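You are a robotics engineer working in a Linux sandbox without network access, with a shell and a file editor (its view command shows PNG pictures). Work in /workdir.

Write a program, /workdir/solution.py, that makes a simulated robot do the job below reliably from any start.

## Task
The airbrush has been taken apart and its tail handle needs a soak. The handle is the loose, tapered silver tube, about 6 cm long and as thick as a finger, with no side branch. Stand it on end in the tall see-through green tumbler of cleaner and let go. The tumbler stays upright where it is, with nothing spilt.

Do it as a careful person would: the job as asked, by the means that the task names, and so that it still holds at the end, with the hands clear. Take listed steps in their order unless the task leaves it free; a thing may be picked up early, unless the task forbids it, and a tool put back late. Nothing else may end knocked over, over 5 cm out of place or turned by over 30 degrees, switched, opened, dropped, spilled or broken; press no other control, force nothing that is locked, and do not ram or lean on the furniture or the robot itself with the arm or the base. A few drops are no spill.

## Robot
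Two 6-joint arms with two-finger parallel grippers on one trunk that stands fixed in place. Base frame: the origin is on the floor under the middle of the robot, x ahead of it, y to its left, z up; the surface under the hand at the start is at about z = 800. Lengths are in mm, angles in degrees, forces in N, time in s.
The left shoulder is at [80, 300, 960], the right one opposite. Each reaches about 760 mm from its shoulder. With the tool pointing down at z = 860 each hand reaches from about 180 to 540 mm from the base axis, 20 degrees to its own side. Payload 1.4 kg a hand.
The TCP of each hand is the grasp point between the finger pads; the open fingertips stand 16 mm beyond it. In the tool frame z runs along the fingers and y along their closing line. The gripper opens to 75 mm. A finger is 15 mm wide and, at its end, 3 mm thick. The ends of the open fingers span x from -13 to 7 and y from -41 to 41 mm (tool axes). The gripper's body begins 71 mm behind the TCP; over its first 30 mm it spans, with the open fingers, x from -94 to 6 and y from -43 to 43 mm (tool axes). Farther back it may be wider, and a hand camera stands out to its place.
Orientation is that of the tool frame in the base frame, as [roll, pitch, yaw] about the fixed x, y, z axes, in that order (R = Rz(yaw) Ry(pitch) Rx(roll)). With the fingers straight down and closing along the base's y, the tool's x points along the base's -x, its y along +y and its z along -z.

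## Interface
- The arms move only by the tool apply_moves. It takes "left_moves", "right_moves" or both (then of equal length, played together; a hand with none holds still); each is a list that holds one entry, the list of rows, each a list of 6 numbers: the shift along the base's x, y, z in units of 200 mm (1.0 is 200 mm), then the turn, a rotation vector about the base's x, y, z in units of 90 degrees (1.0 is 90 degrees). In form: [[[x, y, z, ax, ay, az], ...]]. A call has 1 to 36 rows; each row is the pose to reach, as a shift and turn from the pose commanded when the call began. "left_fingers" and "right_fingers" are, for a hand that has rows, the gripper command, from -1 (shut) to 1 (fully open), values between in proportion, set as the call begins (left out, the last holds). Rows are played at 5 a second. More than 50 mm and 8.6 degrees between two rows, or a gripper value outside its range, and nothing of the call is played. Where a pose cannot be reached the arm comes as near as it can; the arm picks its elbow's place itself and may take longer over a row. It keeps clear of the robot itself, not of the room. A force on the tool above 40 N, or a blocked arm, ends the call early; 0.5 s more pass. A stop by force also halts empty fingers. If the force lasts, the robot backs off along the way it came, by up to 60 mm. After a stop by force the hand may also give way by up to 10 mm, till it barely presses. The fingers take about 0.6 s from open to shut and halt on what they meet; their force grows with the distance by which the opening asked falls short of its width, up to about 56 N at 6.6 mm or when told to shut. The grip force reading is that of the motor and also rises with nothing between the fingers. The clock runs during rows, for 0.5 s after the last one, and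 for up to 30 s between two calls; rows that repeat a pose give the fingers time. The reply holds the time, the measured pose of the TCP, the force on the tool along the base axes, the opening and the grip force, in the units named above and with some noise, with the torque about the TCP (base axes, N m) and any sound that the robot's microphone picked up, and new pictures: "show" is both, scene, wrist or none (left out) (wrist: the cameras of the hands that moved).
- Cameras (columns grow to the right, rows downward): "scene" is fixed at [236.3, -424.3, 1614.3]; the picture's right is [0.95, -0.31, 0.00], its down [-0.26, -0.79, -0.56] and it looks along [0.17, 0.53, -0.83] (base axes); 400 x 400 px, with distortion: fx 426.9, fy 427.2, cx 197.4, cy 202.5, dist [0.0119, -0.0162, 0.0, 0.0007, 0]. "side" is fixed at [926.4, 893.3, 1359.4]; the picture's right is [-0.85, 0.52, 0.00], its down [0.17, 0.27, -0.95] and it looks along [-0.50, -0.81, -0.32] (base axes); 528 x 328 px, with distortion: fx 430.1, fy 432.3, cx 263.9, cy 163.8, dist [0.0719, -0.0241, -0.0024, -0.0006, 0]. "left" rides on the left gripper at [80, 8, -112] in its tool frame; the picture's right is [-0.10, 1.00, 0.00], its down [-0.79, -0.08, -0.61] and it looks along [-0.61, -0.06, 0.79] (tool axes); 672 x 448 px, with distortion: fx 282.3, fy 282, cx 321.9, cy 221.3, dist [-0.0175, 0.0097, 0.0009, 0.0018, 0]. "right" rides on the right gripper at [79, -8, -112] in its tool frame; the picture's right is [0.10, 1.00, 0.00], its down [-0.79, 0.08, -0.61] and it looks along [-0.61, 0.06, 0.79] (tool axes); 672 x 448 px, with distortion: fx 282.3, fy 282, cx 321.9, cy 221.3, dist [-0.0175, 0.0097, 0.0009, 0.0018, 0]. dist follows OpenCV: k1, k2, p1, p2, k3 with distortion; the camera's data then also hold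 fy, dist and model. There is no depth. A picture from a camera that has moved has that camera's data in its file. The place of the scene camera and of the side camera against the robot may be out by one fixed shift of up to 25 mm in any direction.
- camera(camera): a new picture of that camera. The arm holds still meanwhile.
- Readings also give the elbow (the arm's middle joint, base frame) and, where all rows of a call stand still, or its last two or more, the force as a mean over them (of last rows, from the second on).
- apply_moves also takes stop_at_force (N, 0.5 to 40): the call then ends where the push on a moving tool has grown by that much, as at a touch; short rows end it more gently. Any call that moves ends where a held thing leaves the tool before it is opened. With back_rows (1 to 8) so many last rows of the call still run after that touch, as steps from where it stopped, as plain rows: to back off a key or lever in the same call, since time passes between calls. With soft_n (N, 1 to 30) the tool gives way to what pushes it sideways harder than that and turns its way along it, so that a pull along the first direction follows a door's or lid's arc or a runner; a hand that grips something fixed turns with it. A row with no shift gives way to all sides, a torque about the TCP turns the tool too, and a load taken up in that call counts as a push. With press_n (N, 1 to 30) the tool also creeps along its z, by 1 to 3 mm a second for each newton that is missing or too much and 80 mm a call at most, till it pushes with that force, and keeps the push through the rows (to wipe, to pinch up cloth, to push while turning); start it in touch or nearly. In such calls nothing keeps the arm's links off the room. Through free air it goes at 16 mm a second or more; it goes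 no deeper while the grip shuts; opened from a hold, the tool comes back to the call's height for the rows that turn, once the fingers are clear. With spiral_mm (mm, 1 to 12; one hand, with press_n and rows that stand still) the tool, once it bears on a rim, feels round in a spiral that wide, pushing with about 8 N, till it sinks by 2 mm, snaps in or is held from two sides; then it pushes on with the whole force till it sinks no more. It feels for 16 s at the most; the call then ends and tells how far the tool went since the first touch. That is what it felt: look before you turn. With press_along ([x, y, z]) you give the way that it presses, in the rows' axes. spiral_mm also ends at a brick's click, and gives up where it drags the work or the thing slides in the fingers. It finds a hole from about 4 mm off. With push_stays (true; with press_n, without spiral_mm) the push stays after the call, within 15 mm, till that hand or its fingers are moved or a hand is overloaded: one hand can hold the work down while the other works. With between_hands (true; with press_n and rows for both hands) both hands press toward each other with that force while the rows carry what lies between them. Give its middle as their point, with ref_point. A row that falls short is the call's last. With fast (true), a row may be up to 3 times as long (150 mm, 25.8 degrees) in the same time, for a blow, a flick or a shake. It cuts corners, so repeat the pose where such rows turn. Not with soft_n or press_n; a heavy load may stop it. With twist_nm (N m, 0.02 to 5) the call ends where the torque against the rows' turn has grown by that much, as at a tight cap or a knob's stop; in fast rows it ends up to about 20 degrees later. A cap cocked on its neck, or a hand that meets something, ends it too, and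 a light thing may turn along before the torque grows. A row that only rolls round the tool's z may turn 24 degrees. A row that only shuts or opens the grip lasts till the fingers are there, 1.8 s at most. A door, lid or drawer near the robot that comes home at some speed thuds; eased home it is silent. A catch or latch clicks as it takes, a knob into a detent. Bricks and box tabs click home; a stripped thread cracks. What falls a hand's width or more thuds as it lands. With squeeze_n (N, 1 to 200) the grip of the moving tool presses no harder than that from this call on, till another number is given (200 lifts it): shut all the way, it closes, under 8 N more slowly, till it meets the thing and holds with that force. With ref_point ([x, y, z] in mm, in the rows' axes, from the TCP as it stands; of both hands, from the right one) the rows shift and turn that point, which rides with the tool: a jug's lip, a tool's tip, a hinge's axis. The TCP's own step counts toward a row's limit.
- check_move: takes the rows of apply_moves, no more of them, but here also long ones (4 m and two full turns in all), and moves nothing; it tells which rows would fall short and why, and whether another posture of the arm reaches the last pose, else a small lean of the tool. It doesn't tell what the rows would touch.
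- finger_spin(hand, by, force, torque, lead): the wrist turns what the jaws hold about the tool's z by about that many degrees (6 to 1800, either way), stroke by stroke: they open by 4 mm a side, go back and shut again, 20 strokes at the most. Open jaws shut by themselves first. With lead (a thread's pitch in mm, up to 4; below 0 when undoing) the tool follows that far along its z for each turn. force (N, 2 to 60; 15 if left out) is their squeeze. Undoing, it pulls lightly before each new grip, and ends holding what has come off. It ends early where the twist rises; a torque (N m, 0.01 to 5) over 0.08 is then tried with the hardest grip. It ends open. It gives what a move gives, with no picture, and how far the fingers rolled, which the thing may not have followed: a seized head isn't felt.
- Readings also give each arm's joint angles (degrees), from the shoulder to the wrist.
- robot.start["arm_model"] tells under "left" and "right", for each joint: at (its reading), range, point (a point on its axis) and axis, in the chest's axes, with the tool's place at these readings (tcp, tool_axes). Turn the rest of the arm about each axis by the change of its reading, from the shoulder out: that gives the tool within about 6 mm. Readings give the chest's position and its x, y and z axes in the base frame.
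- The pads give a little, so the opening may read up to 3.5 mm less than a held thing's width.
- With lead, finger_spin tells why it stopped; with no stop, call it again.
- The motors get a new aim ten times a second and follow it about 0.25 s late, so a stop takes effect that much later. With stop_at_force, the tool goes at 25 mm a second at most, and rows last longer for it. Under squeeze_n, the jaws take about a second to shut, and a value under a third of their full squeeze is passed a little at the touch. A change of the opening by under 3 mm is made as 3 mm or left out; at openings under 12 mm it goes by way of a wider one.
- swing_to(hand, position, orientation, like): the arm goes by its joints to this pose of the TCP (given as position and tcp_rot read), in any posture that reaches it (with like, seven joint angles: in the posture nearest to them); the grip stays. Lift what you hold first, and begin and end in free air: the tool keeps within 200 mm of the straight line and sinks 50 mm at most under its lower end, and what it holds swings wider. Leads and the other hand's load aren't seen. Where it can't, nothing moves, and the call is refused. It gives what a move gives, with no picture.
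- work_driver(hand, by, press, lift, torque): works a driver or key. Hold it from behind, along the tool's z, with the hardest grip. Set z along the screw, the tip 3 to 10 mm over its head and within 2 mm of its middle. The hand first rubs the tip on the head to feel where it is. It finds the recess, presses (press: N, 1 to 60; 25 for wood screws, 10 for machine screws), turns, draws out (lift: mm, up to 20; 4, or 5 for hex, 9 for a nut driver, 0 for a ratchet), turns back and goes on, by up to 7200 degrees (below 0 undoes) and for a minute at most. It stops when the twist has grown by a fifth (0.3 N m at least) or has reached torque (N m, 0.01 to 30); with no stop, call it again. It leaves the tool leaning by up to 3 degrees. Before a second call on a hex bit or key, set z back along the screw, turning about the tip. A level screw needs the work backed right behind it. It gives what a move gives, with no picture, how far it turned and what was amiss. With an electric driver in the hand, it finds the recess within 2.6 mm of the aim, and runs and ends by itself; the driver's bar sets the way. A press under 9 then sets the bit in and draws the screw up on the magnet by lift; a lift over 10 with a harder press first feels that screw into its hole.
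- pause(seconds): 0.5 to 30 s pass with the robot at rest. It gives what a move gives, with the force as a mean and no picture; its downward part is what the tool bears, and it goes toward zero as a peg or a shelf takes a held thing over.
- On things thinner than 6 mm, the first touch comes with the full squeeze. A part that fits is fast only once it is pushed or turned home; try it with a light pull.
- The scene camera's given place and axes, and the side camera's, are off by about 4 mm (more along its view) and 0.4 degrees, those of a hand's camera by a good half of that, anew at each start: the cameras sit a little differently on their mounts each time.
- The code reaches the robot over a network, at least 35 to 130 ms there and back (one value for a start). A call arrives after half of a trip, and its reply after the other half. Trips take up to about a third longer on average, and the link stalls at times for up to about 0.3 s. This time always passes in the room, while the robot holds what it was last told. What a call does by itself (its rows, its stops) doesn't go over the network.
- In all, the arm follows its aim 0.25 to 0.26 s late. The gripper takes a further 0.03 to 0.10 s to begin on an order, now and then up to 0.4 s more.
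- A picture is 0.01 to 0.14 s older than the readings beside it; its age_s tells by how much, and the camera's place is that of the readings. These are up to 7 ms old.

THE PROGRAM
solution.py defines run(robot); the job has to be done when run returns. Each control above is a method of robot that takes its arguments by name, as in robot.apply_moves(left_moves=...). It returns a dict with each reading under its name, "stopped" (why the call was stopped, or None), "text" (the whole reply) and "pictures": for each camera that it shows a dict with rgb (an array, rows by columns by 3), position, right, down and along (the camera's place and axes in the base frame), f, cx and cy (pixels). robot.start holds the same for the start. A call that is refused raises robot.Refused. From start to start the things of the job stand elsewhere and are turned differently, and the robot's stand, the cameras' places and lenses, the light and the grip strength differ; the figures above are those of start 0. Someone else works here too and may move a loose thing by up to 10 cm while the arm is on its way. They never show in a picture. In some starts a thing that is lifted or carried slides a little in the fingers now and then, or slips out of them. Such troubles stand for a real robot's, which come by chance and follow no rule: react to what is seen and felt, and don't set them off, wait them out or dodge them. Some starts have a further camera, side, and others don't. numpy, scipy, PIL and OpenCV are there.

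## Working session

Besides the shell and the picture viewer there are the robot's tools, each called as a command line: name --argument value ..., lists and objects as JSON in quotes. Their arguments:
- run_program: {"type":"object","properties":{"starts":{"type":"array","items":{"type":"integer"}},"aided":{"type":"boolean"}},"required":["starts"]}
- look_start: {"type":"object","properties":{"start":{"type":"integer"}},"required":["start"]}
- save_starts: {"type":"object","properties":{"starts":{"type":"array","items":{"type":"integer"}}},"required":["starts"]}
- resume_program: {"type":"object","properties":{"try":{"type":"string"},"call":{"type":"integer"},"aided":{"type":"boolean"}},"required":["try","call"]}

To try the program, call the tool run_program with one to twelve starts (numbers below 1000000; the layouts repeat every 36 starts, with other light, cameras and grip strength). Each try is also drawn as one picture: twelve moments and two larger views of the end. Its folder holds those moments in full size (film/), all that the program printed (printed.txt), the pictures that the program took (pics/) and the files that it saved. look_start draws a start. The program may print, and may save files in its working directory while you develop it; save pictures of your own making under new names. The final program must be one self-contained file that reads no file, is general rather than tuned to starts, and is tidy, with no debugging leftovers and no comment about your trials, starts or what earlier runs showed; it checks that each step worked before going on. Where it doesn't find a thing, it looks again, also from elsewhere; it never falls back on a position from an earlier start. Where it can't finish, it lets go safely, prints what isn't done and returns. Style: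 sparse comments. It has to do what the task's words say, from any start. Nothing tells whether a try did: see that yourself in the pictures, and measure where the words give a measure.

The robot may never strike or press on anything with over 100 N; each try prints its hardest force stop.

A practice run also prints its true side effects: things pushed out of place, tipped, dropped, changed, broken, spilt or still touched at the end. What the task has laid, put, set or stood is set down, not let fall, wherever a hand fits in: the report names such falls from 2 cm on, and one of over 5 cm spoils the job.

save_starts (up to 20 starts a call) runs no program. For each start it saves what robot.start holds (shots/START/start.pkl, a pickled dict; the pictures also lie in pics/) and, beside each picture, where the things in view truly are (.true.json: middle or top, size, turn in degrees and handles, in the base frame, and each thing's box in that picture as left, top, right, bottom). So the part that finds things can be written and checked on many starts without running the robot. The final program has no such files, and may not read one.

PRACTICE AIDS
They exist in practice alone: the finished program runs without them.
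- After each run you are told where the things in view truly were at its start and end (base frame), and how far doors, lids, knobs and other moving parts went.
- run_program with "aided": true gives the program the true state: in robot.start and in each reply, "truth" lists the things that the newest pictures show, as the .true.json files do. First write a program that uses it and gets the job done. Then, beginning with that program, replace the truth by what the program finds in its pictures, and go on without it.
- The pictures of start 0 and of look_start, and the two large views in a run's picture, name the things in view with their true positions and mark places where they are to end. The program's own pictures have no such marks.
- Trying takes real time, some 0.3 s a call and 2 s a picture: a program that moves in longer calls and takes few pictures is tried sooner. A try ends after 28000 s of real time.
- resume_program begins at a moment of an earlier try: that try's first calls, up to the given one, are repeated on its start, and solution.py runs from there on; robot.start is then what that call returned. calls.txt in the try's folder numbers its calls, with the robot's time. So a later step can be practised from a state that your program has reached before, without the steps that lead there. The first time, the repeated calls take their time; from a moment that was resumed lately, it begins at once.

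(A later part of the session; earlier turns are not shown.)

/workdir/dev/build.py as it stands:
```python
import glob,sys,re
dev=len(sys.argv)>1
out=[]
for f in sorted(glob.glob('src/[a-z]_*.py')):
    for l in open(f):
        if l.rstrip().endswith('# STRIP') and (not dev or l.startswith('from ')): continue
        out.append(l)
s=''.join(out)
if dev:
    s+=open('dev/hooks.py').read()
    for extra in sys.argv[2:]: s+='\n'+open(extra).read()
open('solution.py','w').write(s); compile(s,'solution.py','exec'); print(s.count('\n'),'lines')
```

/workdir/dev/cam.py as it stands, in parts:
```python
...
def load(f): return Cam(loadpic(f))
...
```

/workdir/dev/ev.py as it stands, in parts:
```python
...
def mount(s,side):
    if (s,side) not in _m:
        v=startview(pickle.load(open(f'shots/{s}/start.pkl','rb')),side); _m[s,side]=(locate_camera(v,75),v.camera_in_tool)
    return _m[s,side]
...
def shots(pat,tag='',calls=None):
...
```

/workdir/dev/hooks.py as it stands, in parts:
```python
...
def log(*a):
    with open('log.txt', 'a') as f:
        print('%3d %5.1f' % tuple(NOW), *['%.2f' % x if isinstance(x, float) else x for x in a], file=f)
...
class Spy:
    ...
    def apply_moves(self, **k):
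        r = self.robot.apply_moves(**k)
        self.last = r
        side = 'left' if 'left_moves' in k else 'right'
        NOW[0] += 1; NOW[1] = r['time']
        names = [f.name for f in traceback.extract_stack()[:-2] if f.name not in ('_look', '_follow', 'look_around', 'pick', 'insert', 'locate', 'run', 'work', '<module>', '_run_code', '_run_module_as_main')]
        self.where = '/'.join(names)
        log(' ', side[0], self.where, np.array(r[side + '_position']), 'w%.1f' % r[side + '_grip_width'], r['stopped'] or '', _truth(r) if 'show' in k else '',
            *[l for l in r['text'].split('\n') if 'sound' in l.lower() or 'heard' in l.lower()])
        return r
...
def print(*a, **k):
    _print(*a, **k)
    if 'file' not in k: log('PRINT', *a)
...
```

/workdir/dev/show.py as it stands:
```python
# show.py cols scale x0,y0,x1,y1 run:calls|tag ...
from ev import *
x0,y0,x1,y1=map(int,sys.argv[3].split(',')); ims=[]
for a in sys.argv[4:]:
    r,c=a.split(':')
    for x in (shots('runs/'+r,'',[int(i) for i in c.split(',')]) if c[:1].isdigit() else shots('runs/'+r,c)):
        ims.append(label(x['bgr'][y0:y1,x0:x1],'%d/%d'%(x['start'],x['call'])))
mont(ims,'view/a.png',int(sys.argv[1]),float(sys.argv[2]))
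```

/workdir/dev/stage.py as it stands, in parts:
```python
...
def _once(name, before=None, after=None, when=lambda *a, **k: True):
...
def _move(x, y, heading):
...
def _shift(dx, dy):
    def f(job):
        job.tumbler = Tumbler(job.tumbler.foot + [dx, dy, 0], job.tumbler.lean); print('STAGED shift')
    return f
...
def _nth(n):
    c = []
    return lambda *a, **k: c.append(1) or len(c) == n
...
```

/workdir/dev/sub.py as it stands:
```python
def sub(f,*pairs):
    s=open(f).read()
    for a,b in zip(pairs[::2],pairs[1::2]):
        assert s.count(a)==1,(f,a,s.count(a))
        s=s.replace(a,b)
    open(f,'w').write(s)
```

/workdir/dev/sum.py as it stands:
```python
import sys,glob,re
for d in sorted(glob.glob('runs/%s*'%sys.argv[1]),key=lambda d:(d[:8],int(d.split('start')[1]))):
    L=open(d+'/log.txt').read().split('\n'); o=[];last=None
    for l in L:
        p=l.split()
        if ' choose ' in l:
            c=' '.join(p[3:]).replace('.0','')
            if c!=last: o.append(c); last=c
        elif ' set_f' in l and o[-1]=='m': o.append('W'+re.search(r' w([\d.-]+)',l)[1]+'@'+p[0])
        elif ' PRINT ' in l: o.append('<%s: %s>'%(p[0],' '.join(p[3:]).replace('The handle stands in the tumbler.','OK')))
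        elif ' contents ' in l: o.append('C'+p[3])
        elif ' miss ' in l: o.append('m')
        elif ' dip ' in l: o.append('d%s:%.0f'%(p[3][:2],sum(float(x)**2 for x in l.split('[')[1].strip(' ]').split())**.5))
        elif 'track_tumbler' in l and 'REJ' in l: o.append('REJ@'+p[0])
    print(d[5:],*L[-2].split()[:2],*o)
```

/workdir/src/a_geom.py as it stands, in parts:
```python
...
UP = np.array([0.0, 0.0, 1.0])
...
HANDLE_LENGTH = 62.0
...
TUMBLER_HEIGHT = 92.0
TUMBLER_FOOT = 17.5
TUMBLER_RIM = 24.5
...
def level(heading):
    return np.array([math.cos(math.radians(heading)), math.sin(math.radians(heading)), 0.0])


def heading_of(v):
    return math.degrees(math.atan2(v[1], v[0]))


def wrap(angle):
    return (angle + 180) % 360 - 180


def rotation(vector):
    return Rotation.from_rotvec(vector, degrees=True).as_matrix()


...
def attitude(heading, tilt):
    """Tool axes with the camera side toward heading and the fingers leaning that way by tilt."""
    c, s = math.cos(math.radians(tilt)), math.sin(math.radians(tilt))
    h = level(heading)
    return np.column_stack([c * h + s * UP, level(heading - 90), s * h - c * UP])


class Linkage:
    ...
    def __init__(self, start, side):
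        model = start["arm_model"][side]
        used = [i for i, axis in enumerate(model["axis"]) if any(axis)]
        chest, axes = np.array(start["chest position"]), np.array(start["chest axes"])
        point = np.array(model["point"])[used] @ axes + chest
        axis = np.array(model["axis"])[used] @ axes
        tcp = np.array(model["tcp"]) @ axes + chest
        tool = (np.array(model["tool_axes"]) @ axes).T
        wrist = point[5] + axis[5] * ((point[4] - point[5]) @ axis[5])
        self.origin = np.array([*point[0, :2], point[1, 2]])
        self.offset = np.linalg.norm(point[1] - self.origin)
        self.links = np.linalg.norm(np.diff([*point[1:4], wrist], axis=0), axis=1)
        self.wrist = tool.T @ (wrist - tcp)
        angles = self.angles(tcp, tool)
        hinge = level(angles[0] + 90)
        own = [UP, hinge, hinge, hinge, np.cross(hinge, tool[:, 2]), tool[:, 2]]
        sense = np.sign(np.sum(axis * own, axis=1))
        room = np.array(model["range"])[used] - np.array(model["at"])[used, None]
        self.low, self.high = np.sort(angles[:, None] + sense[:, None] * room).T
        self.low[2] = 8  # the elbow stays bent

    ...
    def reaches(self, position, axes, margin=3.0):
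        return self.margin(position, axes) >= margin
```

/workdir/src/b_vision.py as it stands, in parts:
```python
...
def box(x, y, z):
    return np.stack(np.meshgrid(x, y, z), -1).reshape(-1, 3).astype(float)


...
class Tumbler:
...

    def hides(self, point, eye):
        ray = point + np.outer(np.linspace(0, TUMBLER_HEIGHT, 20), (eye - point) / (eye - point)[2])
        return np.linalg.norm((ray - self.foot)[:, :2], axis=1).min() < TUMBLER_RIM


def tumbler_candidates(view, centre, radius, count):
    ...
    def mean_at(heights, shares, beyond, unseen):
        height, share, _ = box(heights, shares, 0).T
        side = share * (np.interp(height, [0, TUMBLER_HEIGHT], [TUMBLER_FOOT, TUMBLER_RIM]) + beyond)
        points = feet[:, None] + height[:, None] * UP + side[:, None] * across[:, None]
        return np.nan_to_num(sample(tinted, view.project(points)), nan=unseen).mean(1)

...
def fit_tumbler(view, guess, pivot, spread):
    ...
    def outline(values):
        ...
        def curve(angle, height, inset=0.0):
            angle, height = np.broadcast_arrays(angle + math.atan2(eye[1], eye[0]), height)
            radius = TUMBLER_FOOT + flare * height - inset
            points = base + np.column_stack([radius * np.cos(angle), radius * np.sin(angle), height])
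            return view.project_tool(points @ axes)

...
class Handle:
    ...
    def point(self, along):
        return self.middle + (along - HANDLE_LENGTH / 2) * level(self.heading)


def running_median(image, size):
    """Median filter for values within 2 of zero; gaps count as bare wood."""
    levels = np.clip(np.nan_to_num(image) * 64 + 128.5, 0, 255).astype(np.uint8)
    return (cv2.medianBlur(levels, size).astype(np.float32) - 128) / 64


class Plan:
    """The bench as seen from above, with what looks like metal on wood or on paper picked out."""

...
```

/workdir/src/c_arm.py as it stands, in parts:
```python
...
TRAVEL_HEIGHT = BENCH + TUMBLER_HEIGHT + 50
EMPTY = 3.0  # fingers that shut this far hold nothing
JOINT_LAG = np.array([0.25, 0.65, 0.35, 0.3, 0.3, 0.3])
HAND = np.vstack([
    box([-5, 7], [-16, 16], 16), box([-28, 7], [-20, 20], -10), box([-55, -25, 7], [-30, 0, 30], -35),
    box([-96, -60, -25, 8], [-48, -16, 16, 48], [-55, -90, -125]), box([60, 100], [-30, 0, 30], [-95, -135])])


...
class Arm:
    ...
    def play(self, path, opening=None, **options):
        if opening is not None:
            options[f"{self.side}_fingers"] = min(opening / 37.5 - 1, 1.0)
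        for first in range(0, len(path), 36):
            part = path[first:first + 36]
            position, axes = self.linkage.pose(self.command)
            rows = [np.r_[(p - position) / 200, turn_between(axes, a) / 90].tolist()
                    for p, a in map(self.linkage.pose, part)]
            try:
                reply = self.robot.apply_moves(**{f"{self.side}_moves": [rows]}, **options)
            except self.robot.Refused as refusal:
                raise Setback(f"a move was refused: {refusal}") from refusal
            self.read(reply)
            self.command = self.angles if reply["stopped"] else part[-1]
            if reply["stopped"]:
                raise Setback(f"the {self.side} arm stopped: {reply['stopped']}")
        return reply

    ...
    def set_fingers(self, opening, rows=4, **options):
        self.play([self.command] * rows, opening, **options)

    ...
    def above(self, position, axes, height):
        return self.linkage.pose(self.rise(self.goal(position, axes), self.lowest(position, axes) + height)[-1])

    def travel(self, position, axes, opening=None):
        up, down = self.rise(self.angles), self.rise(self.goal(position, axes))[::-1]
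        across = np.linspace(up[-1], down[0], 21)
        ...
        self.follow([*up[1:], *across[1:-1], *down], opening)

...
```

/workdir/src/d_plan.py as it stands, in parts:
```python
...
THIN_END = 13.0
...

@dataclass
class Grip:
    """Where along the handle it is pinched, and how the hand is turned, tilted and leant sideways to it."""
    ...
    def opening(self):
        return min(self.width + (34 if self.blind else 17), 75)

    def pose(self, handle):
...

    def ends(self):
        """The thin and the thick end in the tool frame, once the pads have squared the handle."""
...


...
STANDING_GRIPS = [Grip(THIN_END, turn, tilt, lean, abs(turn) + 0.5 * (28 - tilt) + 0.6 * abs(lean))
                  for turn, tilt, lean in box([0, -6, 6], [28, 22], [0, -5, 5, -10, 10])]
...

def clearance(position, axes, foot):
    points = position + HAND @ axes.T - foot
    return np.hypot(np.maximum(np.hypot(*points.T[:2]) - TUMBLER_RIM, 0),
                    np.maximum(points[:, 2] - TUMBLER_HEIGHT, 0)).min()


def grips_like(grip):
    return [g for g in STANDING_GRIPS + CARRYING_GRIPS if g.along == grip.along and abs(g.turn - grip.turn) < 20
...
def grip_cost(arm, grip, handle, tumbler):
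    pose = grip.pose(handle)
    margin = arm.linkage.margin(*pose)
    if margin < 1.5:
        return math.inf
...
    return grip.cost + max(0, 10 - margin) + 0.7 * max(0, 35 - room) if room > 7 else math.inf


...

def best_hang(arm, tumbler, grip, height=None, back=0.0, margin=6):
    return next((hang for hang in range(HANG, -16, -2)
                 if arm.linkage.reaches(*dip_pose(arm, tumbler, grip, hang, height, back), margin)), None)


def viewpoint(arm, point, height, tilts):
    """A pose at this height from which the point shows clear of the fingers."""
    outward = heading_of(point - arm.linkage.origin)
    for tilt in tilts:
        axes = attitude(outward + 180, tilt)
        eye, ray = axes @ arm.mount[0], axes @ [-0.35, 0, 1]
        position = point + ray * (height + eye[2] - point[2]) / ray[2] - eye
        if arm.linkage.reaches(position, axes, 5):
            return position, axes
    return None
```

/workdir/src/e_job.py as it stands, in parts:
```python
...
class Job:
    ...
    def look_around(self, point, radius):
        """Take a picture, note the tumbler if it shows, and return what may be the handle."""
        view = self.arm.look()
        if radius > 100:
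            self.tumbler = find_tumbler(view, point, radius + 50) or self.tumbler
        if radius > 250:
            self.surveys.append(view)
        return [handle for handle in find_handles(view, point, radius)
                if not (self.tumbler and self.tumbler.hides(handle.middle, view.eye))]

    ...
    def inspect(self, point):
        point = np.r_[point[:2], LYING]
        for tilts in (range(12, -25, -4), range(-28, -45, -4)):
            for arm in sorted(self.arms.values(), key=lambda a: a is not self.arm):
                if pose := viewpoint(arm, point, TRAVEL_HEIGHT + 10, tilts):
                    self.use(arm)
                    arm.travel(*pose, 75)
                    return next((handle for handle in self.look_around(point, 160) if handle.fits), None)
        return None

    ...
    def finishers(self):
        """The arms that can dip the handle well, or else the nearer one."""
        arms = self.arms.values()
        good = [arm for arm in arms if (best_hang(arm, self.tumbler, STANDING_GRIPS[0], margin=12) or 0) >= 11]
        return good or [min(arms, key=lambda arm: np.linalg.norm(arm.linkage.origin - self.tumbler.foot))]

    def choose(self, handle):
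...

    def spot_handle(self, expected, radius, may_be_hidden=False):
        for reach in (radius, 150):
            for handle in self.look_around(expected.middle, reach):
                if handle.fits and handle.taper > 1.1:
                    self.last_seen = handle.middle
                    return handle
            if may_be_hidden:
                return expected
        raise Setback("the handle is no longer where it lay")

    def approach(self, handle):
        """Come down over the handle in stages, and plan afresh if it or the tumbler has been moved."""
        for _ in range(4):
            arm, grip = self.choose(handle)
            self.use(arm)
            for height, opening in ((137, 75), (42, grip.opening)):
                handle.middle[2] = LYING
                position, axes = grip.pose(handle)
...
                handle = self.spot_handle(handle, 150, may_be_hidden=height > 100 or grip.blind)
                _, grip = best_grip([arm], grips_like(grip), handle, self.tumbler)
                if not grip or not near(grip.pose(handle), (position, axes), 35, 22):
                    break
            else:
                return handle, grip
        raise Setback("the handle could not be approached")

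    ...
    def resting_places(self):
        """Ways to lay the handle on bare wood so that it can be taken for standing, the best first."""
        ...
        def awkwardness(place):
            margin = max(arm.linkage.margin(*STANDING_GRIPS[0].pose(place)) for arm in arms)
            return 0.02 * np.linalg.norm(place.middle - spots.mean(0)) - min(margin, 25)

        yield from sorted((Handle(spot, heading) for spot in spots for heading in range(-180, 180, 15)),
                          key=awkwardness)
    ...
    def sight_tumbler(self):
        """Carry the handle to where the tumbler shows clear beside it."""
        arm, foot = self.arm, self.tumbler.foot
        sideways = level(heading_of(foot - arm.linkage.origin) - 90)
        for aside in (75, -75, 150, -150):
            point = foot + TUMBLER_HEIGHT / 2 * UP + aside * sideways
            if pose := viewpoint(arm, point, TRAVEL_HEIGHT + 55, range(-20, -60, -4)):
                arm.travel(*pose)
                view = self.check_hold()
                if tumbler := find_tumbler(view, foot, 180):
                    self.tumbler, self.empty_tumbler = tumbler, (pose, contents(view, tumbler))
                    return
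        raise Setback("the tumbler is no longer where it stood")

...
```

run_program --starts '[72,73,74,77,86]' --aided true

```text
start 72: the program ran to its end; ended at 386 s after 150 calls; force stops 1, the hardest at 40 N; side effects: none; picture: runs/019_start72/film.png
truly, at the start (base frame, mm): airbrush handle middle [480.0, -106.0, 805.0], turned 0.0 degrees; rinse tumbler middle [511.0, 71.0, 846.0], turned 109.0 degrees; air valve middle [686.0, 169.0, 806.0], turned 51.0 degrees; needle case middle [734.0, 245.0, 808.0], turned 69.0 degrees; needle guide middle [729.0, 161.0, 803.0], turned -174.0 degrees; airbrush body middle [706.0, 103.0, 808.0], turned 101.0 degrees; needle spring middle [742.0, 153.0, 803.0], turned 8.0 degrees; airbrush trigger middle [758.0, 182.0, 807.0], turned -90.0 degrees; needle cap middle [754.0, 168.0, 803.0], turned -90.0 degrees; sculpting spatula middle [739.0, -127.0, 802.0], turned -84.0 degrees; nozzle head middle [753.0, 153.0, 804.0], turned -169.0 degrees; wooden clay tool middle [724.0, -99.0, 805.0], turned -94.0 degrees; steel pick middle [731.0, -117.0, 803.0], turned -85.0 degrees; pliers handle middle [754.0, -148.0, 806.0], turned to -0.0 degrees (shut 0.0, open 28.0); pliers middle [747.0, -163.0, 805.0], turned -73.0 degrees; blank toy head middle [680.0, -585.0, 914.0], turned -90.0 degrees
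truly, at the end (base frame, mm): airbrush handle middle [578.0, -67.0, 805.0], turned -63.0 degrees; rinse tumbler middle [511.0, 71.0, 846.0], turned 109.0 degrees; blank toy head middle [680.0, -585.0, 914.0], turned -90.0 degrees; blank vinyl toy middle [680.0, -585.0, 855.0], turned -90.0 degrees; turntable plate middle [680.0, -585.0, 819.0], turned to 0.0 degrees (shut 0.0, open 360.0); painting turntable middle [680.0, -585.0, 807.0], turned -90.0 degrees
truly, parts that move: pliers handle turns from 0 (shut) to 28 (open) degrees: -0 at the start, -0 to -0 on the way, -0 at the end; turntable plate turns from 0 (shut) to 360 (open) degrees: 0 at the start, 0 to 0 on the way, 0 at the end
STAGED
Setback: the handle is no longer where it lay.
Setback: the handle is no longer where it lay.
Setback: the handle is no longer where it lay.
Setback: the handle is no longer where it lay.
Setback: the handle is no longer where it lay.
Setback: the handle is no longer where it lay.
Setback: the handle is no longer where it lay.
Setback: the left arm stopped: stopped in row 3 (left hand): the force on the tool passed its limit at 40 N (the readings are from after the stop); the commanded pose is now the measured one.
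Setback: the handle is no longer where it lay.
Not done: the handle was not seen standing in the tumbler; the handle is no longer where it lay.

start 73: the program ran to its end; ended at 162 s after 81 calls; force stops 0; side effects: none; picture: runs/019_start73/film.png
truly, at the start (base frame, mm): airbrush handle middle [530.0, -56.0, 805.0], turned 0.0 degrees; rinse tumbler middle [480.0, 172.0, 846.0], turned 164.0 degrees; air valve middle [736.0, 219.0, 806.0], turned 51.0 degrees; top drawer middle [518.0, -400.0, 537.0], slid to 0.0 (shut 0.0, open 315.0); needle case middle [784.0, 295.0, 808.0], turned 69.0 degrees; airbrush body middle [756.0, 153.0, 808.0], turned 101.0 degrees; needle guide middle [779.0, 211.0, 803.0], turned -174.0 degrees; blank toy head middle [730.0, -535.0, 914.0], turned -90.0 degrees; blank vinyl toy middle [730.0, -535.0, 855.0], turned -90.0 degrees; turntable plate middle [730.0, -535.0, 819.0], turned to 0.0 degrees (shut 0.0, open 360.0); painting turntable middle [730.0, -535.0, 807.0], turned -90.0 degrees; needle spring middle [792.0, 203.0, 803.0], turned 8.0 degrees; airbrush trigger middle [808.0, 232.0, 807.0], turned -90.0 degrees; nozzle head middle [803.0, 203.0, 804.0], turned -169.0 degrees; small plastic cup middle [767.0, 98.0, 816.0], turned -90.0 degrees; paper towel middle [775.0, 119.0, 803.0], its own corners [[650.0, 256.0, 800.0], [647.0, 2.0, 800.0], [899.0, -27.0, 800.0], [894.0, 240.0, 833.0]], 100% lying open
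truly, at the end (base frame, mm): airbrush handle middle [484.0, 176.0, 835.0], turned 138.0 degrees; rinse tumbler middle [480.0, 172.0, 846.0], turned 164.0 degrees
truly, parts that move: top drawer slides from 0 (shut) to 315 (open) mm: 0 at the start, 0 to 0 on the way, 0 at the end; turntable plate turns from 0 (shut) to 360 (open) degrees: 0 at the start, 0 to 0 on the way, 0 at the end; pliers handle turns from 0 (shut) to 28 (open) degrees: -0 at the start, -0 to -0 on the way, -0 at the end
STAGED
STAGED shift
The handle stands in the tumbler.

start 74: the program ran to its end; ended at 250 s after 117 calls; force stops 0; side effects: none; picture: runs/019_start74/film.png
truly, at the start (base frame, mm): airbrush handle middle [580.0, -106.0, 805.0], turned 0.0 degrees; rinse tumbler middle [446.0, 0.0, 846.0], turned -85.0 degrees; top drawer middle [568.0, -450.0, 537.0], slid to 0.0 (shut 0.0, open 315.0); air valve middle [786.0, 169.0, 806.0], turned 51.0 degrees; needle case middle [834.0, 245.0, 808.0], turned 69.0 degrees
truly, at the end (base frame, mm): airbrush handle middle [452.0, 4.0, 835.0], turned 132.0 degrees; rinse tumbler middle [446.0, 0.0, 846.0], turned -85.0 degrees
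truly, parts that move: top drawer slides from 0 (shut) to 315 (open) mm: 0 at the start, 0 to 0 on the way, 0 at the end; pliers handle turns from 0 (shut) to 28 (open) degrees: -0 at the start, -0 to -0 on the way, -0 at the end
STAGED drop
Setback: the handle has slipped out.
STAGED shift
Setback: the tumbler is no longer where it stood.
The handle stands in the tumbler.

start 77: the program ran to its end; ended at 89 s after 40 calls; force stops 0; side effects: none; picture: runs/019_start77/film.png
truly, at the start (base frame, mm): airbrush handle middle [530.0, -56.0, 805.0], turned 0.0 degrees; rinse tumbler middle [435.0, -2.0, 846.0], turned 105.0 degrees; air valve middle [736.0, 219.0, 806.0], turned 51.0 degrees; top drawer middle [518.0, -400.0, 537.0], slid to 0.0 (shut 0.0, open 315.0); airbrush body middle [756.0, 153.0, 808.0], turned 101.0 degrees; needle case middle [784.0, 295.0, 808.0], turned 69.0 degrees; needle guide middle [779.0, 211.0, 803.0], turned -174.0 degrees; blank toy head middle [730.0, -535.0, 914.0], turned -90.0 degrees; blank vinyl toy middle [730.0, -535.0, 855.0], turned -90.0 degrees; needle spring middle [792.0, 203.0, 803.0], turned 8.0 degrees; turntable plate middle [730.0, -535.0, 819.0], turned to 0.0 degrees (shut 0.0, open 360.0); airbrush trigger middle [808.0, 232.0, 807.0], turned -90.0 degrees; nozzle head middle [803.0, 203.0, 804.0], turned -169.0 degrees; small plastic cup middle [767.0, 98.0, 816.0], turned -90.0 degrees; paper towel middle [775.0, 119.0, 803.0], its own corners [[650.0, 256.0, 800.0], [647.0, 2.0, 800.0], [899.0, -27.0, 800.0], [894.0, 240.0, 833.0]], 100% lying open; big cleaning brush middle [739.0, 20.0, 804.0], turned -4.0 degrees
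truly, at the end (base frame, mm): airbrush handle middle [441.0, 3.0, 835.0], turned 119.0 degrees; rinse tumbler middle [435.0, -2.0, 846.0], turned 105.0 degrees
truly, parts that move: top drawer slides from 0 (shut) to 315 (open) mm: 0 at the start, 0 to 0 on the way, 0 at the end; turntable plate turns from 0 (shut) to 360 (open) degrees: 0 at the start, 0 to 0 on the way, 0 at the end; pliers handle turns from 0 (shut) to 28 (open) degrees: -0 at the start, -0 to -0 on the way, -0 at the end
STAGED loose
The handle stands in the tumbler.

start 86: the program ran to its end; ended at 245 s after 111 calls; force stops 0; side effects: none; picture: runs/019_start86/film.png
truly, at the start (base frame, mm): airbrush handle middle [530.0, -6.0, 805.0], turned 0.0 degrees; rinse tumbler middle [477.0, 140.0, 846.0], turned -25.0 degrees; air valve middle [736.0, 269.0, 806.0], turned 51.0 degrees; top drawer middle [518.0, -350.0, 537.0], slid to 0.0 (shut 0.0, open 315.0); airbrush body middle [756.0, 203.0, 808.0], turned 101.0 degrees; blank toy head middle [730.0, -485.0, 914.0], turned -90.0 degrees; blank vinyl toy middle [730.0, -485.0, 855.0], turned -90.0 degrees; turntable plate middle [730.0, -485.0, 819.0], turned to 0.0 degrees (shut 0.0, open 360.0); needle guide middle [779.0, 261.0, 803.0], turned -174.0 degrees; needle case middle [784.0, 345.0, 808.0], turned 69.0 degrees; big cleaning brush middle [739.0, 70.0, 804.0], turned -4.0 degrees; small plastic cup middle [767.0, 148.0, 816.0], turned -90.0 degrees; needle spring middle [792.0, 253.0, 803.0], turned 8.0 degrees; paper towel middle [775.0, 169.0, 803.0], its own corners [[650.0, 306.0, 800.0], [647.0, 52.0, 800.0], [899.0, 23.0, 800.0], [894.0, 290.0, 833.0]], 100% lying open; small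 cleaning brush middle [724.0, 83.0, 803.0], turned -51.0 degrees; nozzle head middle [803.0, 253.0, 804.0], turned -169.0 degrees
truly, at the end (base frame, mm): airbrush handle middle [484.0, 138.0, 835.0], turned -81.0 degrees; rinse tumbler middle [477.0, 140.0, 846.0], turned -24.0 degrees; blank toy head middle [730.0, -485.0, 914.0], turned -90.0 degrees; blank vinyl toy middle [730.0, -485.0, 855.0], turned -90.0 degrees; turntable plate middle [730.0, -485.0, 819.0], turned to 0.0 degrees (shut 0.0, open 360.0); painting turntable middle [730.0, -485.0, 807.0], turned -90.0 degrees
truly, parts that move: top drawer slides from 0 (shut) to 315 (open) mm: 0 at the start, 0 to 0 on the way, 0 at the end; turntable plate turns from 0 (shut) to 360 (open) degrees: 0 at the start, 0 to 0 on the way, 0 at the end; pliers handle turns from 0 (shut) to 28 (open) degrees: -0 at the start, -0 to -0 on the way, -0 at the end
STAGED drop
Setback: the handle has slipped out.
The handle stands in the tumbler.
```

```bash
cd /workdir && python3 dev/sum.py 019
```

```text
019_start72 150 386.1 stage-right [ 34 180 -20 0] m <32: STAGED> right [13 0 28 0] left [ 13 -6 28 -10] right [ 34 180 -20 0] <46: Setback: the handle is no longer where it lay.> left [ 13 -6 28 -10] right [ 34 180 -20 0] <62: Setback: the handle is no longer where it lay.> right [ 34 0 -20 0] left [ 13 -6 28 -10] right [ 34 180 -20 0] <79: Setback: the handle is no longer where it lay.> right [ 34 0 -20 0] <86: Setback: the handle is no longer where it lay.> right [ 34 180 -20 0] <97: Setback: the handle is no longer where it lay.> right [ 34 0 -20 0] right [ 34 180 -20 0] <110: Setback: the handle is no longer where it lay.> right [ 34 0 -20 0] right [ 34 180 -20 0] <127: Setback: the handle is no longer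 where it lay.> left [ 13 -6 28 -10] <132: Setback: the left arm stopped: stopped in row 3 (left hand): the force on the tool passed its limit at 40 N (the readings are from after the stop); the commanded pose is now the measured one.> right [ 34 180 -20 0] <149: Setback: the handle is no longer where it lay.> <150: Not done: the handle was not seen standing in the tumbler; the handle is no longer where it lay.>
019_start73 81 162.2 stage-right [13 0 28 -5] m <29: STAGED> right [13 0 28 0] m W7.9@49 <54: STAGED shift> REJ@56 d75:6 d75:5 d30:2 d6:3 dNo:4 C0.12 <81: OK>
019_start74 117 250.4 right [13 0 28 0] m W8.1@19 <22: STAGED drop> <23: Setback: the handle has slipped out.> m W8.1@43 <45: STAGED shift> <53: Setback: the tumbler is no longer where it stood.> m m W8.1@93 d75:11 d75:7 d30:4 d6:2 dNo:3 C0.08 <117: OK>
019_start77 40 89.4 right [13 0 28 0] m W8.4@17 <20: STAGED loose> d75:15 d75:5 d30:4 d6:2 dNo:2 C0.07 <40: OK>
019_start86 111 244.8 right [13 6 28 0] m W8.2@20 <26: STAGED drop> <27: Setback: the handle has slipped out.> left [ 34 180 -4 8] m W10.6@50 left [13 0 28 0] m W8.2@84 d75:10 d75:11 d75:2 d30:8 d30:2 d6:3 dNo:3 C0.07 <111: OK>
```

```bash
cd /workdir && awk '($1>=33 && $1<=47) || ($1>=129 && $1<=132)' runs/019_start72/log.txt | grep -v "find_tumbler" | sed 's/ R\[.*//' | cut -c1-125; awk '$1>=46 && $1<=53' runs/019_start74/log.txt | grep -v follow| sed 's/ A\[.*//' | cut -c1-120;  python3 dev/show.py 6 0.75 150,0,500,330 019_start72:37,40,42,44,45,46,131 019_start74:47,49,51,53
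```

```text
 33  69.8   r approach/travel/follow [ 474.3 -129.5  955.1] w75.0  
 34  71.0   r approach/travel/follow [ 475.1 -131.2  956.5] w75.0  
 35  71.8   r approach/spot_handle/look [ 475.1 -131.3  956.5] w75.0   A[578.0 -67.0 805.0] y-63.0 t93
 35  71.8 find_handles [581.9 -59.4 793.7] hd28 pr0.78 FITS ex0.89 gl0.16 sz0.96 tp1.27 wh1.00 al0.88 | [472.3 -48.7 830.9] h
 35  71.8 choose left [ 13.0  -6.0  28.0 -10.0]
 36  77.5   r approach/use/park/travel/follow [ 338.0 -374.3  989.6] w75.0  
 37  85.5   l approach/travel/follow [577.9 -64.3 976.6] w75.0  
 38  87.3   l approach/travel/follow [572.6 -79.3 960.2] w75.0  
 39  88.1   l approach/spot_handle/look [572.6 -79.3 959.4] w75.0   A[578.0 -67.0 805.0] y-63.0 t93
 39  88.1 find_handles [577.2 -96.8 813.3] hd31 pr0.69 FITS ex0.87 gl0.20 sz1.03 tp1.22 wh1.00 al0.79 | [ 640.2 -118.7  831.3
 39  88.1 choose right [ 34.0 180.0 -20.0   0.0]
 40  97.0   l approach/use/park/travel/follow [355.8 373.9 988.3] w75.0  
 41  98.7   l approach/use/park/travel/follow [340.1 375.0 989.1] w75.0  
 42 103.1   r approach/travel/follow [583.1 -97.7 947.8] w75.0  
 43 103.9   r approach/spot_handle/look [583.1 -97.7 947.9] w75.0   A[578.0 -67.0 805.0] y-63.0 t93
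 43 103.9 find_handles [573.7 -66.0 804.3] hd31 pr0.61  ex0.90 gl0.20 sz1.00 tp1.20 wh0.86 al0.79 | [ 642.5 -161.2  793.2] hd
 44 107.4   r approach/travel/follow [ 575.1 -100.4  860.8] w31.1  
 45 108.4   r approach/spot_handle/look [ 575.0 -100.2  861.5] w28.0   A[578.0 -67.0 805.0] y-63.0 t93
 45 108.4 find_handles [ 706.1 -185.7  800.4] hd15 pr0.47  ex0.68 gl0.29 sz0.97 tp1.07 wh0.94 al0.74 | [ 696.3 -152.2  800.2]
 46 110.3   r approach/spot_handle/look [ 575.1 -100.2  861.5] w28.0   A[578.0 -67.0 805.0] y-63.0 t93
 46 110.3 find_handles [ 698.3 -152.2  798.8] hd17 pr0.46  ex0.66 gl0.25 sz0.96 tp1.00 wh1.00 al0.70 | [ 706.5 -185.8  800.2]
 46 110.3 PRINT Setback: the handle is no longer where it lay.
 47 114.2   r new/inspect/travel/follow [ 520.2 -110.2  949.5] w75.0  
129 312.0   r new/inspect/look [510.5 -88.1 950.0] w74.8   A[578.0 -67.0 805.0] y-63.0 t93
129 312.0 find_handles [583.3 -62.7 792.3] hd30 pr0.75 FITS ex0.87 gl0.16 sz0.95 tp1.01 wh1.00 al0.86 | [492.8  47.6 825.2] h
129 312.0 choose left [ 13.0  -6.0  28.0 -10.0]
130 317.0   r approach/use/park/travel/follow [ 340.0 -376.6  991.2] w74.8  
131 324.9   l approach/travel/follow [576.1 -76.9 978.5] w75.0  
132 326.1   l approach/travel/follow [570.8 -77.6 945.5] w75.0 stopped in row 3 (left hand): the force on the tool passed its
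132 326.1 PRINT Setback: the left arm stopped: stopped in row 3 (left hand): the force on the tool passed its limit at 40 N (
 47 105.2   r new/sight_tumbler/new/check_hold/look [490.8 -27.2 999.6] w8.1  
 47 105.2 still_seated [1.2, 1.29, 1.29] True
 47 105.2 find_tumbler [458.9  17.9 794.1] lean[ 3.4 -1.3] sc0.20 [0.4 0.8 0.0 0.1] REJECTED
 49 108.7   r new/sight_tumbler/new/check_hold/look [408.1  70.5 993.8] w8.1  
 49 108.7 still_seated [1.2, 1.45, 1.45] True
 49 108.7 find_tumbler [444.5 109.7 805.9] lean[-2.1 -1.7] sc0.11 [0.1 0.1 0.0 0.2] REJECTED
 51 112.3   r new/sight_tumbler/new/check_hold/look [517.8 -83.3 994.0] w8.1  
 51 112.3 still_seated [1.2, 1.43, 1.43] True
 51 112.3 find_tumbler [561.7 -67.5 806.8] lean[-3.3 -0.1] sc0.10 [0.1 0.0 0.1 0.1] REJECTED
 53 116.7   r new/sight_tumbler/new/check_hold/look [358.3 107.5 995.7] w8.1  
 53 116.7 still_seated [1.2, 1.44, 1.44] True
 53 116.7 find_tumbler None
 53 116.7 PRINT Setback: the tumbler is no longer where it stood.
```

View /workdir/view/a.png

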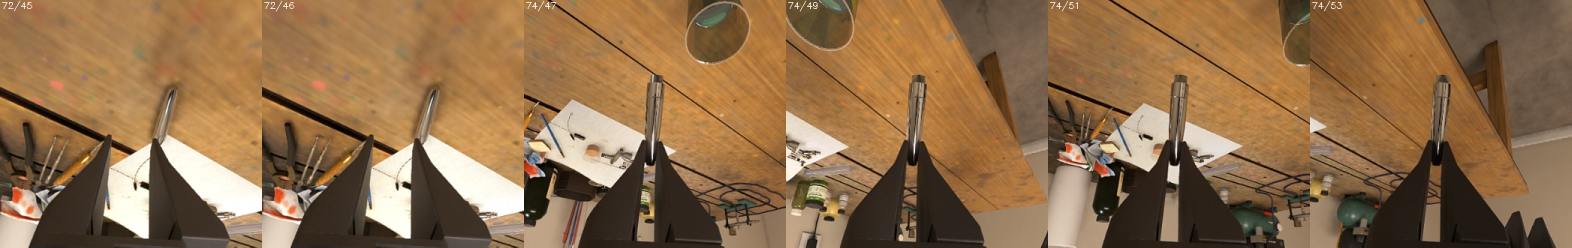

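```bash
cd /workdir && PYTHONPATH=dev python3 - <<'E'
from sub import sub
sub('src/a_geom.py','self.low[2] = 8  # the elbow stays bent','self.low[2] = 16  # a straighter arm moves jerkily and misjudges force')
sub('src/d_plan.py','margin=6):','margin=5):','''def viewpoint(arm, point, height, tilts):
    """A pose at this height from which the point shows clear of the fingers."""
    outward = heading_of(point - arm.linkage.origin)
    for tilt in tilts:
        axes = attitude(outward + 180, tilt)
        eye, ray = axes @ arm.mount[0], axes @ [-0.35, 0, 1]
        position = point + ray * (height + eye[2] - point[2]) / ray[2] - eye
        if arm.linkage.reaches(position, axes, 5):
            return position, axes
    return None
''','''def facing(arm, point, height, axes):
    """The pose with this height and these axes from which the point shows clear of the fingers."""
    eye, ray = axes @ arm.mount[0], axes @ [-0.35, 0, 1]
    position = point + ray * (height + eye[2] - point[2]) / ray[2] - eye
    return (position, axes) if arm.linkage.reaches(position, axes, 5) else None


def viewpoint(arm, point, height, tilts):
    inward = heading_of(arm.linkage.origin - point)
    return next((pose for tilt in tilts if (pose := facing(arm, point, height, attitude(inward, tilt)))), None)
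''')
sub('src/b_vision.py','''        return self.middle + (along - HANDLE_LENGTH / 2) * level(self.heading)
''','''        return self.middle + (along - HANDLE_LENGTH / 2) * level(self.heading)

    def lies_like(self, other):
        return (np.linalg.norm((self.middle - other.middle)[:2]) < 40
                and abs(level(self.heading) @ level(other.heading)) > 0.95)

    def weigh_ends(self, earlier):
        """Let an earlier look have a say in which end is the thick one."""
        odds = self.taper * min(earlier.taper, 1.3) ** np.sign(level(self.heading) @ level(earlier.heading))
        self.heading, self.taper = (self.heading, odds) if odds >= 1 else (wrap(self.heading + 180), 1 / odds)
''')
sub('src/e_job.py','margin=12','margin=8','''            for handle in self.look_around(expected.middle, reach):
                if handle.fits and handle.taper > 1.1:
                    self.last_seen = handle.middle
                    return handle
''','''            for handle in sorted(self.look_around(expected.middle, reach), key=lambda h: not h.fits):
                if handle.lies_like(expected) and (handle.fits or handle.promise > 0.55):
                    handle.weigh_ends(expected)
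                elif not handle.fits:
                    continue
                self.last_seen = handle.middle
                return handle
''','''            for height, opening in ((137, 75), (42, grip.opening)):
''','''            for high in (True, False):
''','''                arm.travel(*arm.above(position, axes, height), opening)
''','''                if high:
                    overview = facing(arm, handle.middle, TRAVEL_HEIGHT + 15, axes)
                    arm.travel(*(overview or arm.above(position, axes, 137)), WIDE_OPEN)
                else:
                    arm.travel(*arm.above(position, axes, 42), grip.opening)
''','may_be_hidden=height > 100 or grip.blind','may_be_hidden=high or grip.blind','arm.travel(*pose, 75)','arm.travel(*pose, WIDE_OPEN)')
sub('src/c_arm.py','EMPTY = 3.0','WIDE_OPEN = 75.0\nEMPTY = 3.0','min(opening / 37.5 - 1, 1.0)','min(2 * opening / WIDE_OPEN - 1, 1.0)')
sub('src/d_plan.py','else 17), 75)','else 17), WIDE_OPEN)')
sub('dev/hooks.py',"'w%.1f' % r[side + '_grip_width'],","'w%.1f' % r[side + '_grip_width'], 'F%.0f' % np.linalg.norm(r[side + '_ft_force']),","('_look', '_follow',","('_look', 'new', '_follow',")
import glob,re,numpy as np
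T=[];F=[]
for f in glob.glob('runs/01[35689]*/log.txt'):
    A=None
    for l in open(f):
        if '/look' in l or ' look' in l:
            m=re.search(r'A\[(.*?)\]',l); A=m and np.array(m[1].split(),float); m=re.search(r'R\[(.*?)\]',l); R=np.array(m[1].split(),float) if m else np.zeros(3)
        if 'find_handles' in l and A is not None:
            for p,pr,fit in re.findall(r'\[(.*?)\] hd\S+ pr(\S+) (FITS)?',l):
                p=np.array(p.split(),float); d=np.linalg.norm((p-A)[:2])
                (T if d<35 else F).append((float(pr),fit,f[5:-8],l.split()[0],round(d),round(np.linalg.norm((p-R)[:2]))))
print(len(T),sorted(T)[:8]); print(len(F),sorted(F)[::-1][:12]); print([x for x in F if x[1]])
E
```

```text
273 [(0.41, '', '019_start72', '107', 28, 134), (0.42, '', '019_start72', '144', 15, 157), (0.43, '', '019_start72', '83', 10, 152), (0.48, '', '019_start72', '79', 5, 154), (0.52, '', '019_start72', '56', 6, 153), (0.52, '', '019_start72', '62', 6, 155), (0.53, '', '019_start72', '110', 5, 156), (0.53, '', '019_start72', '61', 6, 156)]
120 [(0.7, 'FITS', '019_start72', '72', 35, 187), (0.7, 'FITS', '019_start72', '140', 35, 187), (0.59, '', '019_start72', '39', 81, 230), (0.58, '', '019_start72', '52', 161, 314), (0.57, '', '019_start72', '72', 88, 236), (0.57, '', '015_start360000', '3', 267, 88), (0.54, '', '019_start86', '70', 89, 111), (0.54, '', '019_start74', '68', 138, 34), (0.54, '', '019_start74', '3', 198, 42), (0.53, '', '019_start73', '7', 53, 180), (0.53, '', '019_start72', '35', 107, 126), (0.53, '', '019_start72', '140', 91, 239)]
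[(0.46, 'FITS', '015_start3613', '3', 203, 40), (0.7, 'FITS', '019_start72', '72', 35, 187), (0.7, 'FITS', '019_start72', '140', 35, 187)]
```

```bash
cd /workdir && grep -n "low\[2\]" src/a_geom.py; grep -n "def facing\|margin=5" src/d_plan.py; grep -n "weigh_ends\|overview\|margin=8\|for aside" src/e_job.py; ls runs | tail -3; sed -n '/def spot_handle/,/def straddle/p' src/e_job.py
```

```text
83:        self.low[2] = 16  # a straighter arm moves jerkily and misjudges force
107:def best_hang(arm, tumbler, grip, height=None, back=0.0, margin=5):
112:def facing(arm, point, height, axes):
69:        good = [arm for arm in arms if (best_hang(arm, self.tumbler, STANDING_GRIPS[0], margin=8) or 0) >= 11]
83:                    handle.weigh_ends(expected)
101:                    overview = facing(arm, handle.middle, TRAVEL_HEIGHT + 15, axes)
102:                    arm.travel(*(overview or arm.above(position, axes, 137)), WIDE_OPEN)
196:        for aside in (75, -75, 150, -150):
019_start74
019_start77
019_start86
    def spot_handle(self, expected, radius, may_be_hidden=False):
        for reach in (radius, 150):
            for handle in sorted(self.look_around(expected.middle, reach), key=lambda h: not h.fits):
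                if handle.lies_like(expected) and (handle.fits or handle.promise > 0.55):
                    handle.weigh_ends(expected)
                elif not handle.fits:
                    continue
                self.last_seen = handle.middle
                return handle
            if may_be_hidden:
                return expected
        raise Setback("the handle is no longer where it lay")

    def approach(self, handle):
        """Come down over the handle in stages, and plan afresh if it or the tumbler has been moved."""
        for _ in range(4):
            arm, grip = self.choose(handle)
            self.use(arm)
            for high in (True, False):
                handle.middle[2] = LYING
                position, axes = grip.pose(handle)
                if high:
                    overview = facing(arm, handle.middle, TRAVEL_HEIGHT + 15, axes)
                    arm.travel(*(overview or arm.above(position, axes, 137)), WIDE_OPEN)
                else:
                    arm.travel(*arm.above(position, axes, 42), grip.opening)
                handle = self.spot_handle(handle, 150, may_be_hidden=high or grip.blind)
                _, grip = best_grip([arm], grips_like(grip), handle, self.tumbler)
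                if not grip or not near(grip.pose(handle), (position, axes), 35, 22):
                    break
            else:
                return handle, grip
        raise Setback("the handle could not be approached")

    def straddle(self, handle, grip):
```

```bash
cd /workdir && PYTHONPATH=dev python3 - <<'E'
from sub import sub
sub('src/e_job.py','''        sideways = level(heading_of(foot - arm.linkage.origin) - 90)
        for aside in (75, -75, 150, -150):
            point = foot + TUMBLER_HEIGHT / 2 * UP + aside * sideways
''','''        inward = heading_of(arm.linkage.origin - foot)
        for aside, nearer in ((75, 0), (75, 80), (150, 30), (-75, 30)):
            point = foot + TUMBLER_HEIGHT / 2 * UP + aside * level(inward + 90) + nearer * level(inward)
''','self.tumbler.hides(handle.middle, view.eye)','self.tumbler.hides(handle.middle, view)')
sub('src/b_vision.py','''    def hides(self, point, eye):
        ray = point + np.outer(np.linspace(0, TUMBLER_HEIGHT, 20), (eye - point) / (eye - point)[2])
        return np.linalg.norm((ray - self.foot)[:, :2], axis=1).min() < TUMBLER_RIM
''','''    def hides(self, point, view):
        ray = (np.linspace(point, view.eye, 100) - view.position) @ rotation(self.lean).T
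        return self.distance(view.position + ray).min() < 3

    def distance(self, points):
        x, y, z = (points - self.foot).T
        return np.hypot(np.maximum(np.hypot(x, y) - tumbler_radius(z), 0), np.maximum(z - TUMBLER_HEIGHT, 0))
''','''@dataclass
class Tumbler:''','''def tumbler_radius(height):
    return np.interp(height, [0, TUMBLER_HEIGHT], [TUMBLER_FOOT, TUMBLER_RIM])


@dataclass
class Tumbler:''','(np.interp(height, [0, TUMBLER_HEIGHT], [TUMBLER_FOOT, TUMBLER_RIM]) + beyond)','(tumbler_radius(height) + beyond)','radius = TUMBLER_FOOT + flare * height - inset','radius = tumbler_radius(height) - inset')
sub('src/c_arm.py','''HAND = np.vstack([
    box([-5, 7], [-16, 16], 16), box([-28, 7], [-20, 20], -10), box([-55, -25, 7], [-30, 0, 30], -35),
    box([-96, -60, -25, 8], [-48, -16, 16, 48], [-55, -90, -125]), box([60, 100], [-30, 0, 30], [-95, -135])])
''','''FINGERS = np.vstack([box([-5, 7], [-3, 3], 16), box([-28, 7], [-7, 7], -10), box([-55, -25, 7], [-17, 17], -35)])
HAND = np.vstack([FINGERS, box([-96, -60, -25, 8], [-48, -16, 16, 48], [-55, -90, -125]),
                  box([60, 100], [-30, 0, 30], [-95, -135])])
''')
sub('src/d_plan.py','''def clearance(position, axes, foot):
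    points = position + HAND @ axes.T - foot
    return np.hypot(np.maximum(np.hypot(*points.T[:2]) - TUMBLER_RIM, 0),
                    np.maximum(points[:, 2] - TUMBLER_HEIGHT, 0)).min()


''','','''    pose = grip.pose(handle)
    margin = arm.linkage.margin(*pose)
''','''    position, axes = grip.pose(handle)
    margin = arm.linkage.margin(position, axes)
''','''    room = clearance(*pose, tumbler.foot) - 25 * grip.endwise
''','''    shape = np.vstack([HAND, FINGERS + np.sign(FINGERS) * [0, grip.opening / 2, 0]])
    room = tumbler.distance(position + shape @ axes.T).min()
''','if room > 7 else','if room > 11 else')
E
cat > dev/r5.py <<'E'
from ev import *
from e_job import *
import collections
class R: start=pickle.load(open('shots/0/start.pkl','rb'))
rng=np.random.default_rng(1); C=collections.Counter()
S=[x for x in shots('runs/01[235]*','survey') if x['call']==3]
for x in S:
    job=Job(R); job.surveys=[x['view']]; job.tumbler=Tumbler(x['T']['rinse tumbler']-46*UP,np.zeros(3)); n=0
    while n<5:
        h=Handle(x['T']['airbrush handle']+rng.uniform(40,100)*level(rng.uniform(0,360)),90+(rng.uniform(-180,180) if n>1 else rng.uniform(-25,25)))
        if job.tumbler.distance(np.array([h.point(a) for a in range(0,63,6)])).min()<8: continue
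        n+=1; path=''; h0=h
        for _ in range(4):
            try: job.arm,job.grip=job.choose(h)
            except Setback: path+='!'; break
            g=job.grip; path+='S' if g.stands else 'e' if g.endwise else 'x' if g.blind else 'c'
            if g.stands: break
            h=next((p for p in job.resting_places() if grip_cost(job.arm,g,p,job.tumbler)<g.cost+9),h)
        C[path]+=1
        if path[-1]!='S' or 'e' in path or 'x' in path: print(x['start']%36,h0.middle[:2],'%.0f'%h0.heading,job.tumbler.foot[:2],path)
print(C)
E
time python3 dev/r5.py
```

```text
12 [ 561.3   25.4] 199 [ 470.0   67.0] xS
4 [636.5 -46.8] 45 [ 478.0   61.0] xS
6 [ 448.6 -106.2] -62 [477.0 -25.0] cccc
9 [598.5 -68.4] 13 [ 605.0  170.0] xS
9 [623.8 -46.0] 19 [ 605.0  170.0] xS
3 [525.1 -30.2] 5 [588.0 -54.0] xS
10 [ 612.9   27.9] -57 [ 415.0  221.0] xS
15 [ 586.5 -167.6] -72 [508.0  -8.0] cccc
2 [543.7 -77.4] -41 [ 446.0    0.0] cccc
2 [ 514.4 -138.7] -43 [ 446.0    0.0] cccc
Counter({'S': 86, 'cS': 41, 'xS': 6, 'cccc': 4, 'ccS': 3})
real	0m7.228s
user	0m7.012s
sys	0m0.286s
```

```bash
cd /workdir && PYTHONPATH=dev python3 - <<'E'
from sub import sub
sub('src/e_job.py','''            margin = max(arm.linkage.margin(*STANDING_GRIPS[0].pose(place)) for arm in arms)
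            return 0.02 * np.linalg.norm(place.middle - spots.mean(0)) - min(margin, 25)
''','''            margin = max(arm.linkage.margin(*STANDING_GRIPS[0].pose(place)) for arm in arms)
            cost = min(grip_cost(arm, STANDING_GRIPS[0], place, self.tumbler) for arm in arms)
            return 0.02 * np.linalg.norm(place.middle - spots.mean(0)) + min(cost, 30) - min(margin, 25)
''')
E
time python3 dev/r5.py; cat > dev/p1.py <<'E'
def _pivot(job):
    a = job.arm; h = job.source
    g = Grip(THIN_END, 0, 4, 0, 0)
    a.set_fingers(0, 4, squeeze_n=25)
def _wrong_tilt(job):
    g = job.grip
PLAN = {511: ['_move(570,-70,30)'], 446: ["_once('sight_tumbler', _shift(70,70))", "_once('check_hold', _drop, when=_nth(6))"], 478: ['_move(632,-60,45)'],
        435: ["_once('approach', after=lambda job, o: (o[0], Grip(THIN_END, 0, 53, 0, 0)))", "_once('check_hold', lambda job: (setattr(job, 'grip', STANDING_GRIPS[0]), setattr(job.arm, 'load', job.grip.ends())))"]}
E
python3 dev/build.py dev dev/stage.py dev/p1.py
```

```text
12 [ 561.3   25.4] 199 [ 470.0   67.0] xS
4 [636.5 -46.8] 45 [ 478.0   61.0] xS
9 [598.5 -68.4] 13 [ 605.0  170.0] xS
9 [623.8 -46.0] 19 [ 605.0  170.0] xS
3 [525.1 -30.2] 5 [588.0 -54.0] xS
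10 [ 612.9   27.9] -57 [ 415.0  221.0] xS
Counter({'S': 86, 'cS': 47, 'xS': 6, 'ccS': 1})
1210 lines
real	0m8.835s
user	0m8.756s
sys	0m0.215s
```

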